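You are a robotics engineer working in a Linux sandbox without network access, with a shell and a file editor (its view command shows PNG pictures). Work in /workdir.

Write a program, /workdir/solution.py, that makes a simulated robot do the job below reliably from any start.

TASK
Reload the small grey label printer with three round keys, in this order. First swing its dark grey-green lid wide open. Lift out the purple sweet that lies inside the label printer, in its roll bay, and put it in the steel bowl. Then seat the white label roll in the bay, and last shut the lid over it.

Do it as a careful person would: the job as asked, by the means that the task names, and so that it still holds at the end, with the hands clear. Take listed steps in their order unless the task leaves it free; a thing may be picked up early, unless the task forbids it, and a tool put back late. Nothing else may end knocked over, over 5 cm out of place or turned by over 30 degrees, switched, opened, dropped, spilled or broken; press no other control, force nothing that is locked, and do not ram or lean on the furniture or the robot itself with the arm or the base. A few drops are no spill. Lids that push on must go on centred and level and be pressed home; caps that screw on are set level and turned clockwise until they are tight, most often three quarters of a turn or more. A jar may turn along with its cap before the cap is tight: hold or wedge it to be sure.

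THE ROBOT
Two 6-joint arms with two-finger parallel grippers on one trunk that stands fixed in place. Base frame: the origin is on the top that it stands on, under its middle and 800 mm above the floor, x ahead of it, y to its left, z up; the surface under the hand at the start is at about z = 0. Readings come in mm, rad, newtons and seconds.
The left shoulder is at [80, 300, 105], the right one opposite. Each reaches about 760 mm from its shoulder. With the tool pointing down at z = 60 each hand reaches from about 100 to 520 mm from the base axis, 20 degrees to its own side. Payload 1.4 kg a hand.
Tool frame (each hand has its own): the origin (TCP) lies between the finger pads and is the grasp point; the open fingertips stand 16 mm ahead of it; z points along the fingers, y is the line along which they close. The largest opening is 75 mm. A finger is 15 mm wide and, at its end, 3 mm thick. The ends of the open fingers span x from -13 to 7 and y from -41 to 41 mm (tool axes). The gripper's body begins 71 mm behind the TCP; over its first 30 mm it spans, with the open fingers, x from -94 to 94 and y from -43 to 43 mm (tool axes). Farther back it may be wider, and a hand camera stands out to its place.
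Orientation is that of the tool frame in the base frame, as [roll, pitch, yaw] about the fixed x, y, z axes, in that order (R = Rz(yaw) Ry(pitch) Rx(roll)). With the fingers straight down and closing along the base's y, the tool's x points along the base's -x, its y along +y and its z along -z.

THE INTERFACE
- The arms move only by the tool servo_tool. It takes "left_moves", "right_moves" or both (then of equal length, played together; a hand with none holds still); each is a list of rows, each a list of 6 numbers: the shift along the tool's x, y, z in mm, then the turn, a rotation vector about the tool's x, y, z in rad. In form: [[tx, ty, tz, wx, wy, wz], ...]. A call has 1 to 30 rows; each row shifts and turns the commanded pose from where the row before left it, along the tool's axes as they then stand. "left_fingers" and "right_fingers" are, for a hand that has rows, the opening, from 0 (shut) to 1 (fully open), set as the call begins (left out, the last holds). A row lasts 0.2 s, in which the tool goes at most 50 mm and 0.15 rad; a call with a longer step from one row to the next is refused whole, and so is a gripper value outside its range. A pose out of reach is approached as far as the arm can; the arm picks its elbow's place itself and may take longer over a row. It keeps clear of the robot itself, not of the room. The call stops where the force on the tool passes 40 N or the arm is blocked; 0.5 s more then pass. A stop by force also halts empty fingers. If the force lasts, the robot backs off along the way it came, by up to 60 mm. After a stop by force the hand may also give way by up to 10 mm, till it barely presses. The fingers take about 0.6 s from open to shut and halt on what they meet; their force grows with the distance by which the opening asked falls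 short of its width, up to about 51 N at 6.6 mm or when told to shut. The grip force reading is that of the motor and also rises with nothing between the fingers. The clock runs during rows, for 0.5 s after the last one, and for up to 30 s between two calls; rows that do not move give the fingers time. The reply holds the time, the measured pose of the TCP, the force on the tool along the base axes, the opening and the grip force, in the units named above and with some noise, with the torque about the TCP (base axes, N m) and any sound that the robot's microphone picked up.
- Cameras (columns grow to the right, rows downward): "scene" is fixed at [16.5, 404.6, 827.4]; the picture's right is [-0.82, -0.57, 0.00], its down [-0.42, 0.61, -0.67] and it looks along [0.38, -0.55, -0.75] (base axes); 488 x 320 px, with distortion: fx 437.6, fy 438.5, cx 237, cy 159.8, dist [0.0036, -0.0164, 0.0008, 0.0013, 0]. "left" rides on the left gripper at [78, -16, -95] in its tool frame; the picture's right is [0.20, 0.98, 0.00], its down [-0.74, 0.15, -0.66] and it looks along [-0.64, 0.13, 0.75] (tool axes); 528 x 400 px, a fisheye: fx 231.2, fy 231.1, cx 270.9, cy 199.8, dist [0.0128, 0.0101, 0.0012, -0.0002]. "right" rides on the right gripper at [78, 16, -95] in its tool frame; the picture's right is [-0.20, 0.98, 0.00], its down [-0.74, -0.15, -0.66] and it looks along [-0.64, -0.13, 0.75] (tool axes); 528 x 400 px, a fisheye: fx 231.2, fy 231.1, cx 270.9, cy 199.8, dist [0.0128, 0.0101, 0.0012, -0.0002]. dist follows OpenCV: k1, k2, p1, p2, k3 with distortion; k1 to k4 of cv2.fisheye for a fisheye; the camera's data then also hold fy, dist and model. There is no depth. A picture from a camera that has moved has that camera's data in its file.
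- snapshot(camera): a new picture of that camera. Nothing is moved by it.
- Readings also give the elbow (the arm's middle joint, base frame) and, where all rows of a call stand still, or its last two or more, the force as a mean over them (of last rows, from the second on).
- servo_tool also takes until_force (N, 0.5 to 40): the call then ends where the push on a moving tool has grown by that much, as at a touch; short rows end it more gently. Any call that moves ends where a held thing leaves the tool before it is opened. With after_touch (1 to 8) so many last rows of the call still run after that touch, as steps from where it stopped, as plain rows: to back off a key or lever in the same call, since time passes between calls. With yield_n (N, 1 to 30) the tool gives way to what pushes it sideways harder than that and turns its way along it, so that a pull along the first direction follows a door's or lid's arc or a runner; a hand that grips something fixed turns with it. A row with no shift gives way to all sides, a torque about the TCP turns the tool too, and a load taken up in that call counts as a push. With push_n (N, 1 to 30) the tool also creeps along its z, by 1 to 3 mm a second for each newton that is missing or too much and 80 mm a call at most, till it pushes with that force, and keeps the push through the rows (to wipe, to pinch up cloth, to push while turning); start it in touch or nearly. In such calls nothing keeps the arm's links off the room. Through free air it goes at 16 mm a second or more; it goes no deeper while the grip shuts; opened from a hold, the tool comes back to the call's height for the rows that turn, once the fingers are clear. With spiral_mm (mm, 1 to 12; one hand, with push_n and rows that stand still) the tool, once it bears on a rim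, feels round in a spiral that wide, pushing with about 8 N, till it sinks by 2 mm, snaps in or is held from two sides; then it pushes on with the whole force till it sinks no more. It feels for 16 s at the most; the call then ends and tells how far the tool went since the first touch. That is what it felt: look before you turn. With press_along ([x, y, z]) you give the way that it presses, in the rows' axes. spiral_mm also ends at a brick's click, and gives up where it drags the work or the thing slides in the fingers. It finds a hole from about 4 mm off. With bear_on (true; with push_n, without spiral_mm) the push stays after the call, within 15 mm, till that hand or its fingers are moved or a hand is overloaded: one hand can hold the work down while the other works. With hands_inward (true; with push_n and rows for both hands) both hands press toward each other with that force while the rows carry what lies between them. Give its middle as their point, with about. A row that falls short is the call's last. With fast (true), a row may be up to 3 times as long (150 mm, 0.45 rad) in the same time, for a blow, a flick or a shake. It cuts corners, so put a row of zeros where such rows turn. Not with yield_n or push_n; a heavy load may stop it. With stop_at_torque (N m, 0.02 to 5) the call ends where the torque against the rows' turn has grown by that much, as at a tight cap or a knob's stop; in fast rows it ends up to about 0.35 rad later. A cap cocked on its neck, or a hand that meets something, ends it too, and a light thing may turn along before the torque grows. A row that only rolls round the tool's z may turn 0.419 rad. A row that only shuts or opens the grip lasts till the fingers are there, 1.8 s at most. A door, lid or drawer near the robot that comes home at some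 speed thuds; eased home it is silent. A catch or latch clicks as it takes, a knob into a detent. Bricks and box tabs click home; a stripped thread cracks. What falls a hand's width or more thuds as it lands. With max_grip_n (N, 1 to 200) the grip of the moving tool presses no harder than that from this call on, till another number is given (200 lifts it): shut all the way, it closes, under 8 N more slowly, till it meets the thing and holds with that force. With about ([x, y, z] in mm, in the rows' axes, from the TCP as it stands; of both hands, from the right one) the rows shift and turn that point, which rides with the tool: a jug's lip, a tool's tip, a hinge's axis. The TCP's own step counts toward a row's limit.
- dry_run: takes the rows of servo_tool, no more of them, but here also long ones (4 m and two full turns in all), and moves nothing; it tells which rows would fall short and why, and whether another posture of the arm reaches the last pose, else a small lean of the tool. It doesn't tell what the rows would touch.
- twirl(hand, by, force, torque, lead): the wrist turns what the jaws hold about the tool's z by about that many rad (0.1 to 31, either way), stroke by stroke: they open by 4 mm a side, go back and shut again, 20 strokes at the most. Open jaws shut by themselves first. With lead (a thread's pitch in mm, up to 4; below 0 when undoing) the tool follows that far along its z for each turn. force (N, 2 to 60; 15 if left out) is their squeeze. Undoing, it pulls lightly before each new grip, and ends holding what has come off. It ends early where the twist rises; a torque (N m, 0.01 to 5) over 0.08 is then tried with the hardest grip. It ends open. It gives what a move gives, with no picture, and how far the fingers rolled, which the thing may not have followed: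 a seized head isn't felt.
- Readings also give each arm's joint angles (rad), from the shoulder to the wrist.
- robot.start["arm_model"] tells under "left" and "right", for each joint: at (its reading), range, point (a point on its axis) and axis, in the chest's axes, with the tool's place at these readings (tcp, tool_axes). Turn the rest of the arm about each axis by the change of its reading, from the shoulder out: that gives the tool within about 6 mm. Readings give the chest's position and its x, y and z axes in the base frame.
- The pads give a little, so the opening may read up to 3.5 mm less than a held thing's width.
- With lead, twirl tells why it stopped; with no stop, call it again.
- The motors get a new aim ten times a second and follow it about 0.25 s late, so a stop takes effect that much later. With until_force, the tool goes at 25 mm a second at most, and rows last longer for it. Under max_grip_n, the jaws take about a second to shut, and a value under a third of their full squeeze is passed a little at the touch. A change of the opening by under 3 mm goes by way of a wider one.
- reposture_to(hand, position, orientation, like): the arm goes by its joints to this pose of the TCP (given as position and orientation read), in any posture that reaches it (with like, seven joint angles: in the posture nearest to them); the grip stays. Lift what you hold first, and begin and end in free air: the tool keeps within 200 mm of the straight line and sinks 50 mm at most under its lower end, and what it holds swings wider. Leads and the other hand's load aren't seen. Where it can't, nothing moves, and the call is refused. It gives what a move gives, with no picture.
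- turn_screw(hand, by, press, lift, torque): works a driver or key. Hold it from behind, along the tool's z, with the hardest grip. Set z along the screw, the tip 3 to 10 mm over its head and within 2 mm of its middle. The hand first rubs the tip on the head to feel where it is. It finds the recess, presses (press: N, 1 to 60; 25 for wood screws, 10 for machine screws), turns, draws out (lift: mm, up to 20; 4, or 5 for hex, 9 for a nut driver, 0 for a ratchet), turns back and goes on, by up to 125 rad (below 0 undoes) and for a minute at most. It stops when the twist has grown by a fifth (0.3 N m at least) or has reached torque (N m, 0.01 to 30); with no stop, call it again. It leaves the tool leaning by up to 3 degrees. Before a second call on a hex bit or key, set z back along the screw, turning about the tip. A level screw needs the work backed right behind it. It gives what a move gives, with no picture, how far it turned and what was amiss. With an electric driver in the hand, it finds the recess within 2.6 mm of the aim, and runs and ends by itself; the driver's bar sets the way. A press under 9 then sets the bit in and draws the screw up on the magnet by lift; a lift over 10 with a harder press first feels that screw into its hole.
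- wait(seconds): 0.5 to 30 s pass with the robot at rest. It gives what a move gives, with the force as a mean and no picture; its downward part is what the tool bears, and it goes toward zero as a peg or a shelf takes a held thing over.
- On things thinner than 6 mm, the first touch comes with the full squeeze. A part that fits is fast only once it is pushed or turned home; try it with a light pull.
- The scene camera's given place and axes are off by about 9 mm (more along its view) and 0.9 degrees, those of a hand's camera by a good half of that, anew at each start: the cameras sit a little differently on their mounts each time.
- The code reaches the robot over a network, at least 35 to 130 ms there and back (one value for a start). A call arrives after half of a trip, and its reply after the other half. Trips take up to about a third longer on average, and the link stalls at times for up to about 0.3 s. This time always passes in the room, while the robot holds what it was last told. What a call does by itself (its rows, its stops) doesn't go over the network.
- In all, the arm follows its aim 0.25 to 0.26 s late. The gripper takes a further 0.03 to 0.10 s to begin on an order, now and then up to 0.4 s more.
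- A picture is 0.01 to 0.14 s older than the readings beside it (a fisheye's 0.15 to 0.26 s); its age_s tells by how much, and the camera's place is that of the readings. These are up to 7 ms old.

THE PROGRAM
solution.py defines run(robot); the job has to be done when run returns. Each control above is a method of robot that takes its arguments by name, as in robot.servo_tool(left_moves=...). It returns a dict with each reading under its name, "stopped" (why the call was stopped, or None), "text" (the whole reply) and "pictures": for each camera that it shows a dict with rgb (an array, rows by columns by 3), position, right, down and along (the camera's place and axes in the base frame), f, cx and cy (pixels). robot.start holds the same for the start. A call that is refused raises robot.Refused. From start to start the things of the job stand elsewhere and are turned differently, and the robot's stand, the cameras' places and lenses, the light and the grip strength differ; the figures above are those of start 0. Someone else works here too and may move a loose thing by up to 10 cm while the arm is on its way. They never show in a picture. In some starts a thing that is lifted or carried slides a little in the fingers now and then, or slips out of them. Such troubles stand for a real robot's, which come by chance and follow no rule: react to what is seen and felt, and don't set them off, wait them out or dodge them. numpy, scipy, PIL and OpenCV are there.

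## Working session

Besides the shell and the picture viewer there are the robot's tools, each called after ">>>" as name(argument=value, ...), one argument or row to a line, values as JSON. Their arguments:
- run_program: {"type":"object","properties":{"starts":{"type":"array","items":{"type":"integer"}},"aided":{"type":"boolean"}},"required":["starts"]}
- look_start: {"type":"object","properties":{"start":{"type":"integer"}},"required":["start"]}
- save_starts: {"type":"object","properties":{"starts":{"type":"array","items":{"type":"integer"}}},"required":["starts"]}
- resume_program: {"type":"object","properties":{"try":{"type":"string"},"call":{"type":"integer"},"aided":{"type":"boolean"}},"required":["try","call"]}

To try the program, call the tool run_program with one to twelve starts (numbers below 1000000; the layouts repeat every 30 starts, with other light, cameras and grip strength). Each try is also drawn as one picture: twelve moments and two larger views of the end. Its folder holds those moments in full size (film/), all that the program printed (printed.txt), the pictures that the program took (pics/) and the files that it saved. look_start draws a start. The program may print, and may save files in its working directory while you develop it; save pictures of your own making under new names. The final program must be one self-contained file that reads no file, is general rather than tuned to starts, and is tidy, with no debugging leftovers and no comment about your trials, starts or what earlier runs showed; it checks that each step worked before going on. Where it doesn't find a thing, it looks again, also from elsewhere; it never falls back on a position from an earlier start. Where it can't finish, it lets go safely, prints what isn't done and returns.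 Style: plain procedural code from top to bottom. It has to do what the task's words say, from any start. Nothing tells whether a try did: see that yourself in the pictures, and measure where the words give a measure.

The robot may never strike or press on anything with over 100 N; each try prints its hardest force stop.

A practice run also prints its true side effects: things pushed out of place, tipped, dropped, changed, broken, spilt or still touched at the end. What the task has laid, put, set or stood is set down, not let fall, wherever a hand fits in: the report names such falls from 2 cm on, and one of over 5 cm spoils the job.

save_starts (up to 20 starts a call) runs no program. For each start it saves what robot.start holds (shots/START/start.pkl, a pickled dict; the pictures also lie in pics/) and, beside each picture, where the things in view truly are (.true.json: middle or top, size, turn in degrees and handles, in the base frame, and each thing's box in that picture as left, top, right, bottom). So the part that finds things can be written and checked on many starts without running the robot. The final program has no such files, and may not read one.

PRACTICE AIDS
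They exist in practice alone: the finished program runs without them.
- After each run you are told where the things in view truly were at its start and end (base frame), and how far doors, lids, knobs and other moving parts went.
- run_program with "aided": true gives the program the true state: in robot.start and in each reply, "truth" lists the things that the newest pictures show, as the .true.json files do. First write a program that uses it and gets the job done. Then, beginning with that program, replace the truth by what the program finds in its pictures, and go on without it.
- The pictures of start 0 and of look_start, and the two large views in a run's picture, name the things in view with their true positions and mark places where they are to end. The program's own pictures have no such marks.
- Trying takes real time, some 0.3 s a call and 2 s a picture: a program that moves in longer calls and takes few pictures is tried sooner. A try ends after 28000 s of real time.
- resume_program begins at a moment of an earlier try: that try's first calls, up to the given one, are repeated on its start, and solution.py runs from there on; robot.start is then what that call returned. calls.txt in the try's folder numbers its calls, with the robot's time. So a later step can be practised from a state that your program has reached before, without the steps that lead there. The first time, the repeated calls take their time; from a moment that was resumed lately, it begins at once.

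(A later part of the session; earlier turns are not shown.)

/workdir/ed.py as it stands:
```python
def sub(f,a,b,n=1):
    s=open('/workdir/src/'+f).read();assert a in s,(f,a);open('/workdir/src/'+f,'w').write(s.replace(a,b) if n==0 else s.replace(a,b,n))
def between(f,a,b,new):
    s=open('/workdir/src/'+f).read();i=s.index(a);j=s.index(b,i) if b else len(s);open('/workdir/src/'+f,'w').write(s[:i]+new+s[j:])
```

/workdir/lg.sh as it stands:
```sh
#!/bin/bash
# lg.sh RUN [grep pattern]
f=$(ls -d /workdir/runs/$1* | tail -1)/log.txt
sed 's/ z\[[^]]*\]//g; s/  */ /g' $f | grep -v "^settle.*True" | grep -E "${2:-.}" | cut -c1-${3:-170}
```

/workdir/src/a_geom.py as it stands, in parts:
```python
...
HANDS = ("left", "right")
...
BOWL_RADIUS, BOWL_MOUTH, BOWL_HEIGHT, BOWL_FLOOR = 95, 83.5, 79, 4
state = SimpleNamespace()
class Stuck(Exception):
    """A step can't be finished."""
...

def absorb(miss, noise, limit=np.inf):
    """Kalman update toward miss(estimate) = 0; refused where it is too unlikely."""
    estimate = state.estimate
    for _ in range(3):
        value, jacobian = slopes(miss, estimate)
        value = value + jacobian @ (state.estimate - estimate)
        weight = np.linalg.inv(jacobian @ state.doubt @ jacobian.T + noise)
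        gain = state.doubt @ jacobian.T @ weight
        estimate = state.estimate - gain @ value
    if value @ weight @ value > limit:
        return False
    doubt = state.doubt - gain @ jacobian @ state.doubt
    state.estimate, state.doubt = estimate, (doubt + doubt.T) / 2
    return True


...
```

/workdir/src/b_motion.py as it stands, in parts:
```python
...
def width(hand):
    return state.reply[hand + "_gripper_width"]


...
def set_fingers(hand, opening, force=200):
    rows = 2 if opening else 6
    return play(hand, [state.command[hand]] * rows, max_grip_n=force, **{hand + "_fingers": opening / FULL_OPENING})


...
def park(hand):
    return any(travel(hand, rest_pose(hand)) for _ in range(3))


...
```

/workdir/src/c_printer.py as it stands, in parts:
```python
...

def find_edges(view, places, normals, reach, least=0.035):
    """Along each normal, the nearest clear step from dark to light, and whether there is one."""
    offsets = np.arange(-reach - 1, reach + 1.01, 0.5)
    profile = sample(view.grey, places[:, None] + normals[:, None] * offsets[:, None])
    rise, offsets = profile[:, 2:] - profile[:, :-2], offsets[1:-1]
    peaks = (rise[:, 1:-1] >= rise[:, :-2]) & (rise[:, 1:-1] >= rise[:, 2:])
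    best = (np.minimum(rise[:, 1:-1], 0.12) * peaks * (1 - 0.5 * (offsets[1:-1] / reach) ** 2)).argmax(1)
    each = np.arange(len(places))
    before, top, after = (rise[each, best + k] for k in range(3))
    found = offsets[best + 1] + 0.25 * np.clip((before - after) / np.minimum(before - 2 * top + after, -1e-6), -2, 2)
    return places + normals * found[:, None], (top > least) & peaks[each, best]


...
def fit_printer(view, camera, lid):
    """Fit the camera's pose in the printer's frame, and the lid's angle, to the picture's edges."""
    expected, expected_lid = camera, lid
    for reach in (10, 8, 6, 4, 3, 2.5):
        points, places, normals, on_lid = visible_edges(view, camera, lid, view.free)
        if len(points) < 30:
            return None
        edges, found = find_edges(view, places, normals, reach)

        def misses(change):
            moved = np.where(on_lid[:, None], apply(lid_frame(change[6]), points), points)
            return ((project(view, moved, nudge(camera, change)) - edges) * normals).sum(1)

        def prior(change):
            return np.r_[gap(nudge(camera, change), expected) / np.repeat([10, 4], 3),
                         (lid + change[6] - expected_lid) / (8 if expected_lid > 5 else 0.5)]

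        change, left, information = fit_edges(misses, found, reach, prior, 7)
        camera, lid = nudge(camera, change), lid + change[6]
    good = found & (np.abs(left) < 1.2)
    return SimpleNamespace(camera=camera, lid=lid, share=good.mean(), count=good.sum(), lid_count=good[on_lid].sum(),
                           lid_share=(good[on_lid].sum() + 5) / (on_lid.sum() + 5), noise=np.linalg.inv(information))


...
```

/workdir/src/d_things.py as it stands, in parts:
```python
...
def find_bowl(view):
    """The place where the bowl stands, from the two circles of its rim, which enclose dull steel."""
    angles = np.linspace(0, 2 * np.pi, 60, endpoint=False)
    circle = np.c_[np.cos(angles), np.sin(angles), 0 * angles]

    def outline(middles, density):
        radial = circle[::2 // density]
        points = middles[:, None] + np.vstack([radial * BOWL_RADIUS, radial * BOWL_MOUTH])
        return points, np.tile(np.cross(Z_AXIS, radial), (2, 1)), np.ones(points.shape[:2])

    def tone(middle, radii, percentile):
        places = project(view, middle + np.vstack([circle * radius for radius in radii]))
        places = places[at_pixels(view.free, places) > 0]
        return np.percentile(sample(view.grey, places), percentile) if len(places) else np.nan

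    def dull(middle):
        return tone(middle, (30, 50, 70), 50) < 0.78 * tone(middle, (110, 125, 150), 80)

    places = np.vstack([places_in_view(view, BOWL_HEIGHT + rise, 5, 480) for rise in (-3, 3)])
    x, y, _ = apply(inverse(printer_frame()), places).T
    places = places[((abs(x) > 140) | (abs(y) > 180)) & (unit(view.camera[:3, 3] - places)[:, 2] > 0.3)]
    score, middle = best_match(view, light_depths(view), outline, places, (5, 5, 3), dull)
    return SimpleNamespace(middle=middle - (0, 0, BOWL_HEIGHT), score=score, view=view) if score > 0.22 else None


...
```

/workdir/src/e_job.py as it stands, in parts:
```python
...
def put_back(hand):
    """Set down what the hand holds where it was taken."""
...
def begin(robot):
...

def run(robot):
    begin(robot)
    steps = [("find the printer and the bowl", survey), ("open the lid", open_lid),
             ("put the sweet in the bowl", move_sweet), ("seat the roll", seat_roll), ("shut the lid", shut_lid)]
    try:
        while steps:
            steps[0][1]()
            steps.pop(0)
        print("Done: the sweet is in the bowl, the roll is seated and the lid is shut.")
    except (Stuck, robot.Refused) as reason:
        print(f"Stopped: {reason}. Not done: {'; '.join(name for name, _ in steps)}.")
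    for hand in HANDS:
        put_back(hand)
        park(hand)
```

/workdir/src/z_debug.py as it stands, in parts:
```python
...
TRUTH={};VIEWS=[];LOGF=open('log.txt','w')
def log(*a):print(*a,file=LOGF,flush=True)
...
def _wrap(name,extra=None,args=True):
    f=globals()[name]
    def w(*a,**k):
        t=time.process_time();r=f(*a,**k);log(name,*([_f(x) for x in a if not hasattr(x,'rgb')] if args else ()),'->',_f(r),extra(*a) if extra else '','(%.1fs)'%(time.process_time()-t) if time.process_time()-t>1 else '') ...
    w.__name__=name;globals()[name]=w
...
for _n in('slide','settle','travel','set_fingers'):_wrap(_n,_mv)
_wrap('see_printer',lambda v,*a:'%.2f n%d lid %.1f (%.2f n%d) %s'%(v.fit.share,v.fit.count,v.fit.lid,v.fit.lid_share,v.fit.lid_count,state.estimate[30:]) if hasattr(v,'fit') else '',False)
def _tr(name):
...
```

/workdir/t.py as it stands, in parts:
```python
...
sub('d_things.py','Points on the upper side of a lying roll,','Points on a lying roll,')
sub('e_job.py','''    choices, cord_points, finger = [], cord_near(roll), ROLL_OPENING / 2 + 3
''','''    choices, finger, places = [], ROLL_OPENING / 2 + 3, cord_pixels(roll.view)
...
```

```bash
cd /workdir && cp -r src src_bak4; for s in 146 148; do echo == $s; ./lg.sh 023_start$s "find_|pick_up|slide.*False|settle.*False|None|free_roll|see_printer -> False|cord -> True" 125 | sed -n '2,200p'; done; for r in 022_start128 023_start137; do ./lg.sh $r "view" | awk '{printf "%s:%s ", $2, $NF}'; echo; done
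```

```text
== 146
find_bowl -> middle=[570.7 229.2 2.8] s0.39 TRUE [581.5 227.5 40. ] 106.0 (2.5s)
find_bowl -> middle=[575.5 230.8 -2.2] s0.33 TRUE [575.8 277.4 40. ] 106.0 (2.2s)
see_printer -> False (5.9s)
find_sweet -> middle=[303.5 -20.7 49. ] yaw=0.9 TRUE [304.1 -18.8 49. ] -90.0 
find_sweet -> middle=[301.9 -22.4 49. ] yaw=178.9 TRUE [303. -20.9 49. ] -90.0 
pick_up -> P[-1.2 0. 12.3] 
find_bowl -> middle=[576.4 302.4 -0.6] s0.39 TRUE [574.2 301.1 40. ] 106.0 (1.8s)
find_bowl -> middle=[576.7 304.9 1.1] s0.33 TRUE [574.2 301.1 40. ] 106.0 (2.0s)
find_bowl -> middle=[567.2 303.4 -1.6] s0.35 TRUE [574.2 301.1 40. ] 106.0 (2.2s)
find_bowl -> middle=[577.1 304.3 -4.3] s0.34 TRUE [574.2 301.1 40. ] 106.0 (2.0s)
find_sweet -> middle=[574.8 304.5 10. ] yaw=175.5 TRUE [577.2 300.1 10. ] -95.0 
find_roll -> middle=[ 228.8 -316.5 21.3] yaw=104.4 s0.56 TRUE [ 224.9 -313.6 21. ] 104.0 (5.5s)
find_roll -> middle=[ 226.6 -317.2 21.3] yaw=106.8 s0.61 TRUE [ 224.9 -313.6 21. ] 104.0 (6.3s)
find_roll -> middle=[ 227.9 -320.5 21.3] yaw=105.6 s0.32 TRUE [ 224.9 -313.6 21. ] 104.0 (5.6s)
pick_up -> P[1. 0. 4.9] 
find_roll -> middle=[304.3 -18.2 61.3] yaw=50.0 s0.65 TRUE [303.4 -18.2 61. ] -131.0 (1.6s)
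== 148
find_bowl -> middle=[545.6 166.4 1. ] s0.33 TRUE [544.3 164.5 40. ] 11.0 (2.5s)
find_bowl -> middle=[544.3 168.9 0.1] s0.43 TRUE [544.3 164.5 40. ] 11.0 (2.3s)
find_sweet -> middle=[305. -21.2 49. ] yaw=0.3 TRUE [304.6 -21.4 49. ] -90.0 
find_sweet -> middle=[304. -21.1 49. ] yaw=0.6 TRUE [304. -21.7 49. ] -90.0 
pick_up -> P[-1. 0. 12.] 
find_bowl -> middle=[538.8 169.1 -0.9] s0.48 TRUE [543.6 165.5 40. ] 11.0 (2.0s)
find_sweet -> middle=[536. 169.4 10. ] yaw=167.1 TRUE [536.6 166.5 10. ] -103.0 
find_roll -> middle=[ 274.1 -184.2 21.3] yaw=155.2 s0.56 TRUE [ 271.4 -184.6 21. ] -25.0 (5.0s)
find_roll -> middle=[ 270.1 -185.3 21.3] yaw=156.0 s0.62 TRUE [ 271.4 -184.6 21. ] -25.0 (5.9s)
find_roll -> middle=[ 272.5 -184.7 21.3] yaw=154.0 s0.57 TRUE [ 271.4 -184.6 21. ] -25.0 (5.4s)
slide right [2 P[ 252.1 -187.2 99.6]] 10 -> False t170.5 e[0. 0. 0. 0. 0. 0.] F[ 1. -0. 2.] w17.0/0 ['stopped in row 8 (right
pick_up -> None 
find_roll -> middle=[ 268.3 -183.9 21.3] yaw=154.8 s0.52 TRUE [ 265.7 -183.2 22. ] -26.0 (5.5s)
find_roll -> middle=[ 266. -184. 21.3] yaw=154.4 s0.51 TRUE [ 265.7 -183.2 22. ] -26.0 (5.5s)
find_roll -> middle=[ 265.9 -184.1 21.3] yaw=152.4 s0.54 TRUE [ 265.7 -183.2 22. ] -26.0 (5.3s)
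pick_up -> P[-0.5 0. 6. ] 
find_roll -> middle=[307. -20.7 61.3] yaw=50.0 s0.76 TRUE [306.1 -22.8 61. ] 50.0 (1.4s)
0:-0.0 1:-0.0 2:-0.0 3:-0.0 4:-0.0 5:-0.0 6:-0.0 7:-0.0 8:-0.0 9:-0.0 10:105.0 11:105.0 12:105.0 13:105.0 14:105.0 15:105.0 16:105.0 17:105.0 18:105.0 19:105.0 20:105.0 21:105.0 22:105.0 23:105.0 24:105.0 25:-0.0 
0:-0.0 1:-0.0 2:-0.0 3:-0.0 4:-0.0 5:-0.0 6:-0.0 7:-0.0 8:-0.0 9:-0.0 10:102.3 11:102.3 12:102.3 13:102.5 14:102.5 15:102.5 16:102.5 17:102.5 18:102.5 19:102.5 20:102.5 21:102.5 22:-0.0 
```

```bash
cd /workdir && python3 - <<'E'
exec(open('ed.py').read())
between('e_job.py','def run(robot):',None,'''def withdraw(hand):
    """Leave the hand empty and clear of everything."""
    put_back(hand)
    if state.origin[hand] is None and width(hand) < 12:
        set_fingers(hand, 30)
    park(hand)


def run(robot):
    begin(robot)
    steps = [("find the printer and the bowl", survey), ("open the lid", open_lid),
             ("put the sweet in the bowl", move_sweet), ("seat the roll", seat_roll), ("shut the lid", shut_lid)]
    try:
        while steps:
            steps[0][1]()
            steps.pop(0)
        print("Done: the sweet is in the bowl, the roll is seated and the lid is shut.")
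    except (Stuck, robot.Refused) as reason:
        print(f"Stopped: {reason}. Not done: {'; '.join(name for name, _ in steps)}.")
    for hand in sorted(HANDS, key=lambda hand: hand != state.busy):
        try:
            withdraw(hand)
        except robot.Refused as reason:
            print(f"The {hand} hand can't withdraw: {reason}")
''')
E
cat > mk.sh <<'E'
#!/bin/bash
cd /workdir/src
join(){ python3 -c "import sys;print('\n\n\n'.join(open(f).read().strip('\n') for f in sys.argv[1:]))" "$@"; }
case $1 in
 debug) join a_geom.py b_motion.py c_printer.py d_things.py e_job.py z_debug.py $2;;
 final) join a_geom.py b_motion.py c_printer.py d_things.py e_job.py;;
esac > ../solution.py
python3 -m py_compile ../solution.py
E
./mk.sh final && cat > lint.py <<'E'
import ast,collections,re
src=open('solution.py').read();t=ast.parse(src)
loads=collections.Counter(n.id for n in ast.walk(t) if isinstance(n,ast.Name) and isinstance(n.ctx,ast.Load))
for n in t.body:
    names=[n.name] if isinstance(n,(ast.FunctionDef,ast.ClassDef)) else [x.id for x in ast.walk(n) if isinstance(x,ast.Name) and isinstance(x.ctx,ast.Store)] if isinstance(n,ast.Assign) else [a.asname or a.name for a in n.names] if isinstance(n,(ast.Import,ast.ImportFrom)) else []
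    for x in names:
        if not loads[x] and x!='run':print('unused global',x)
for f in ast.walk(t):
    if isinstance(f,ast.FunctionDef):
        L={n.id for n in ast.walk(f) if isinstance(n,ast.Name) and isinstance(n.ctx,ast.Load)}
        for x in {n.id for n in ast.walk(f) if isinstance(n,ast.Name) and isinstance(n.ctx,ast.Store)}|{a.arg for a in f.args.args}:
            if x not in L and x!='_':print('unused local',f.name,x)
# default args never overridden
for f in t.body:
    if isinstance(f,ast.FunctionDef) and f.args.defaults:
        calls=[c for c in ast.walk(t) if isinstance(c,ast.Call) and getattr(c.func,'id','')==f.name]
        for i,a in enumerate(f.args.args):
            if i>=len(f.args.args)-len(f.args.defaults):
                used=[len(c.args)>i or any(k.arg==a.arg for k in c.keywords) for c in calls]
                if not any(used):print('never given',f.name,a.arg)
                if all(used):print('always given',f.name,a.arg)
for a in set(re.findall(r'state\.(\w+)',src)):
    if len(re.findall(r'state\.'+a+r'\b',src))<2:print('state',a)
for i,l in enumerate(src.split('\n')):
    if len(l)>120:print('long',i+1)
print(len(src.split('\n')),'lines')
E
python3 lint.py; grep -n "view.fit\|\.lid_count\|\.score\|\.view\b" solution.py
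```

```text
always given absorb limit
never given find_edges least
1533 lines
723:    state.lid, view.fit = fit.lid, fit
909:    view, places = roll.view, cord_pixels(roll.view)
1056:            if thing.score > 0.3 and np.linalg.norm(thing.middle - before.middle) < 20:
1185:        thing.middle, thing.yaw, thing.view = seen.middle, thing.yaw + wrapped(seen.yaw - thing.yaw, 180), view
1365:    choices, body, places = [], hand_points(hand, FREEING_OPENING), cord_pixels(roll.view)
1366:    cord_points = np.vstack([at_height(roll.view, places, 2 * ROLL_RADIUS + rise) for rise in (2, 12, 22)])
```

```bash
cd /workdir && python3 - <<'E'
exec(open('ed.py').read())
sub('c_printer.py',"    state.lid, view.fit = fit.lid, fit\n","    state.lid = fit.lid\n")
sub('c_printer.py',"count=good.sum(), lid_count=good[on_lid].sum(),\n","count=good.sum(),\n")
sub('c_printer.py',"def find_edges(view, places, normals, reach, least=0.035):","def find_edges(view, places, normals, reach):")
sub('c_printer.py',"(top > least)","(top > 0.035)")
sub('a_geom.py',"def absorb(miss, noise, limit=np.inf):","def absorb(miss, noise, limit):")
sub('d_things.py',"(0, 0, BOWL_HEIGHT), score=score, view=view)","(0, 0, BOWL_HEIGHT), score=score)")
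sub('z_debug.py',"_wrap('see_printer',lambda v,*a:'%.2f n%d lid %.1f (%.2f n%d) %s'%(v.fit.share,v.fit.count,v.fit.lid,v.fit.lid_share,v.fit.lid_count,","""_tp=trust_printer
def trust_printer(v,fit):
    r=_tp(v,fit)
    if r:v.fit=fit
    return r
_wrap('see_printer',lambda v,*a:'%.2f n%d lid %.1f (%.2f) %s'%(v.fit.share,v.fit.count,v.fit.lid,v.fit.lid_share,""")
open('src/z_inject.py','w').write('''
# development only: spoil the program's belief, to exercise its recovery
_survey,_pib,_cal=survey,put_in_bay,calibrate
def _mode():
    c=TRUTH['steel mixing bowl']['centre'];return {540:'a',528:'b',549:'c'}.get(round(c[0]),'a')
def survey():
    _survey()
    if _mode()=='a':state.estimate[30:]+=(50,70,0);log('INJECT')
    if _mode()=='c':state.estimate[30:]+=(-40,-30,8);log('INJECT')
_n=[0]
def put_in_bay(hand,held):
    if _mode()=='b':raise Stuck('injected')
    if _mode()=='c' and not _n[0]:_n[0]=1;state.estimate[30:]+=(-30,25,0);log('INJECT')
    return _pib(hand,held)
''')
E
./mk.sh debug z_inject.py
```

```text
(no output)
```

>>> run_program(
  starts=[120,121,153],
  aided=true,
)

```text
start 120: the program ran to its end; ended at 257 s after 129 calls; force stops 0; side effects: none; picture: runs/024_start120/film.png
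truly, at the start (base frame, mm): lid of the label printer middle [306.0, -22.0, 92.0], turned to -0.0 degrees (shut 0.0, open 105.0); purple sweet middle [305.0, -21.0, 49.0], turned -90.0 degrees; steel mixing bowl middle [540.0, 159.0, 40.0], turned 66.0 degrees; label roll middle [245.0, -178.0, 21.0], turned 84.0 degrees; roll bay of the label printer top [305.0, -21.0, 39.0], turned -130.0 degrees; purple tub lid middle [370.0, 430.0, 64.0], turned -90.0 degrees; label printer cord middle [363.0, -221.0, 9.0]; label printer plug middle [518.0, -248.0, 21.0], turned -129.0 degrees; tub with the purple lid middle [370.0, 430.0, 33.0], turned -90.0 degrees; green tub lid middle [230.0, 430.0, 64.0], turned -90.0 degrees; tub with the green lid middle [230.0, 430.0, 33.0], turned -90.0 degrees; shop scale middle [370.0, -530.0, 210.0], turned -90.0 degrees; power key of the label printer middle [258.0, 68.0, 89.0], slid to -0.0 (shut 0.0, open 2.0); green sweets key of the label printer middle [234.0, 39.0, 89.0], slid to -0.0 (shut 0.0, open 2.0); sweet scoop middle [300.0, 565.0, 21.0], turned 2.0 degrees; label printer middle [267.0, 11.0, 44.0], turned -130.0 degrees
truly, at the end (base frame, mm): lid of the label printer middle [306.0, -22.0, 92.0], turned to -0.0 degrees (shut 0.0, open 105.0); purple sweet middle [535.0, 162.0, 10.0], turned -102.0 degrees; steel mixing bowl middle [540.0, 159.0, 40.0], turned 66.0 degrees; roll bay of the label printer top [305.0, -21.0, 39.0], turned -130.0 degrees; label printer cord middle [363.0, -221.0, 9.0]; label printer plug middle [518.0, -248.0, 21.0], turned -129.0 degrees; shop scale middle [370.0, -530.0, 210.0], turned -90.0 degrees; label printer middle [268.0, 11.0, 44.0], turned -130.0 degrees; shop scale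 tare button middle [226.0, -590.0, 64.0], slid to -0.0 (shut 0.0, open 2.0); glass storage jar middle [606.0, 140.0, 512.0], turned -90.0 degrees
truly, parts that move: lid of the label printer turns from 0 (shut) to 105 (open) degrees: -0 at the start, -0 to 103.2 on the way, -0 at the end; power key of the label printer slides from 0 (shut) to 2 (open) mm: -0 at the start, -0 to -0 on the way, -0 at the end; green sweets key of the label printer slides from 0 (shut) to 2 (open) mm: -0 at the start, -0 to -0 on the way, -0 at the end; purple sweets key of the label printer slides from 0 (shut) to 2 (open) mm: -0 at the start, -0 to -0 on the way, -0 at the end; shop scale tare button slides from 0 (shut) to 2 (open) mm: -0 at the start, -0 to -0 on the way, -0 at the end
Done: the sweet is in the bowl, the roll is seated and the lid is shut.

start 121: the program ran to its end; ended at 183 s after 101 calls; force stops 0; side effects: none; picture: runs/024_start121/film.png
truly, at the start (base frame, mm): lid of the label printer middle [306.0, -72.0, 92.0], turned to -0.0 degrees (shut 0.0, open 105.0); purple sweet middle [305.0, -71.0, 49.0], turned -90.0 degrees; steel mixing bowl middle [528.0, 188.0, 40.0], turned 72.0 degrees; label roll middle [294.0, -320.0, 21.0], turned -55.0 degrees; roll bay of the label printer top [305.0, -71.0, 39.0], turned -130.0 degrees; purple tub lid middle [370.0, 380.0, 64.0], turned -90.0 degrees; label printer cord middle [371.0, -275.0, 9.0]; tub with the purple lid middle [370.0, 380.0, 33.0], turned -90.0 degrees; label printer plug middle [518.0, -298.0, 21.0], turned -130.0 degrees; green tub lid middle [230.0, 380.0, 64.0], turned -90.0 degrees; tub with the green lid middle [230.0, 380.0, 33.0], turned -90.0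 degrees; sweet scoop middle [300.0, 515.0, 21.0], turned 2.0 degrees; shop scale middle [370.0, -580.0, 210.0], turned -90.0 degrees; label printer middle [267.0, -39.0, 44.0], turned -130.0 degrees; power key of the label printer middle [258.0, 18.0, 89.0], slid to -0.0 (shut 0.0, open 2.0); purple sweets key of the label printer middle [210.0, -41.0, 89.0], slid to -0.0 (shut 0.0, open 2.0)
truly, at the end (base frame, mm): lid of the label printer middle [365.0, -121.0, 147.0], turned to 103.0 degrees (shut 0.0, open 105.0); purple sweet middle [530.0, 189.0, 10.0], turned -105.0 degrees; steel mixing bowl middle [528.0, 188.0, 40.0], turned 72.0 degrees; label roll middle [294.0, -321.0, 21.0], turned -56.0 degrees; roll bay of the label printer top [305.0, -71.0, 39.0], turned -130.0 degrees; purple tub lid middle [370.0, 380.0, 64.0], turned -90.0 degrees; label printer cord middle [371.0, -275.0, 9.0]; label printer plug middle [518.0, -298.0, 21.0], turned -130.0 degrees; label printer middle [267.0, -39.0, 44.0], turned -130.0 degrees; shop scale middle [370.0, -580.0, 210.0], turned -90.0 degrees; tub with the white lid middle [606.0, 270.0, 463.0], turned -90.0 degrees; white tub lid middle [606.0, 270.0, 494.0], turned -90.0 degrees
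truly, parts that move: lid of the label printer turns from 0 (shut) to 105 (open) degrees: -0 at the start, -0 to 103 on the way, 103 at the end; power key of the label printer slides from 0 (shut) to 2 (open) mm: -0 at the start, -0 to -0 on the way, -0 at the end; purple sweets key of the label printer slides from 0 (shut) to 2 (open) mm: -0 at the start, -0 to -0 on the way, -0 at the end; green sweets key of the label printer slides from 0 (shut) to 2 (open) mm: -0 at the start, -0 to -0 on the way, -0 at the end; shop scale tare button slides from 0 (shut) to 2 (open) mm: -0 at the start, -0 to -0 on the way, -0 at the end
Stopped: injected. Not done: seat the roll; shut the lid.

start 153: the program ran to its end; ended at 261 s after 130 calls; force stops 0; side effects: none; picture: runs/024_start153/film.png
truly, at the start (base frame, mm): lid of the label printer middle [306.0, -22.0, 92.0], turned to -0.0 degrees (shut 0.0, open 105.0); steel mixing bowl middle [549.0, 216.0, 40.0], turned -179.0 degrees; label roll middle [215.0, -158.0, 21.0], turned -32.0 degrees; purple tub lid middle [370.0, 430.0, 64.0], turned -90.0 degrees; label printer cord middle [363.0, -221.0, 9.0]; tub with the purple lid middle [370.0, 430.0, 33.0], turned -90.0 degrees; label printer plug middle [518.0, -248.0, 21.0], turned -129.0 degrees; green tub lid middle [230.0, 430.0, 64.0], turned -90.0 degrees; tub with the green lid middle [230.0, 430.0, 33.0], turned -90.0 degrees; shop scale middle [370.0, -530.0, 210.0], turned -90.0 degrees; power key of the label printer middle [258.0, 68.0, 89.0], slid to -0.0 (shut 0.0, open 2.0); sweet scoop middle [300.0, 565.0, 21.0], turned 2.0 degrees; green sweets key of the label printer middle [234.0, 39.0, 89.0], slid to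 -0.0 (shut 0.0, open 2.0); label printer middle [267.0, 11.0, 44.0], turned -130.0 degrees; purple sweets key of the label printer middle [210.0, 9.0, 89.0], slid to -0.0 (shut 0.0, open 2.0); tongs middle [326.0, 690.0, 15.0], turned 0.0 degrees
truly, at the end (base frame, mm): lid of the label printer middle [306.0, -22.0, 92.0], turned to -0.0 degrees (shut 0.0, open 105.0); purple sweet middle [545.0, 220.0, 10.0], turned -104.0 degrees; steel mixing bowl middle [549.0, 216.0, 40.0], turned -179.0 degrees; roll bay of the label printer top [305.0, -21.0, 39.0], turned -130.0 degrees; purple tub lid middle [370.0, 430.0, 64.0], turned -90.0 degrees; label printer cord middle [363.0, -221.0, 9.0]; green tub lid middle [230.0, 430.0, 64.0], turned -90.0 degrees; tub with the purple lid middle [370.0, 430.0, 33.0], turned -90.0 degrees; tub with the green lid middle [230.0, 430.0, 33.0], turned -90.0 degrees; power key of the label printer middle [259.0, 68.0, 89.0], slid to -0.0 (shut 0.0, open 2.0); label printer plug middle [518.0, -248.0, 21.0], turned -129.0 degrees; shop scale middle [370.0, -530.0, 210.0], turned -90.0 degrees; green sweets key of the label printer middle [234.0, 39.0, 89.0], slid to -0.0 (shut 0.0, open 2.0); purple sweets key of the label printer middle [210.0, 9.0, 89.0], slid to -0.0 (shut 0.0, open 2.0); label printer middle [267.0, 11.0, 44.0], turned -130.0 degrees; sweet scoop middle [300.0, 565.0, 21.0], turned 2.0 degrees
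truly, parts that move: lid of the label printer turns from 0 (shut) to 105 (open) degrees: -0 at the start, -0 to 103 on the way, -0 at the end; power key of the label printer slides from 0 (shut) to 2 (open) mm: -0 at the start, -0 to -0 on the way, -0 at the end; green sweets key of the label printer slides from 0 (shut) to 2 (open) mm: -0 at the start, -0 to -0 on the way, -0 at the end; purple sweets key of the label printer slides from 0 (shut) to 2 (open) mm: -0 at the start, -0 to -0 on the way, -0 at the end; shop scale tare button slides from 0 (shut) to 2 (open) mm: -0 at the start, -0 to -0 on the way, -0 at the end
Done: the sweet is in the bowl, the roll is seated and the lid is shut.
```

```bash
cd /workdir && ./mk.sh final && python3 lint.py && grep -c "truth\|open(\|pickle" solution.py; cp solution.py final_v1.py; rm -rf src_bak4; cp -r src src_bak4
```

```text
1533 lines
0
```

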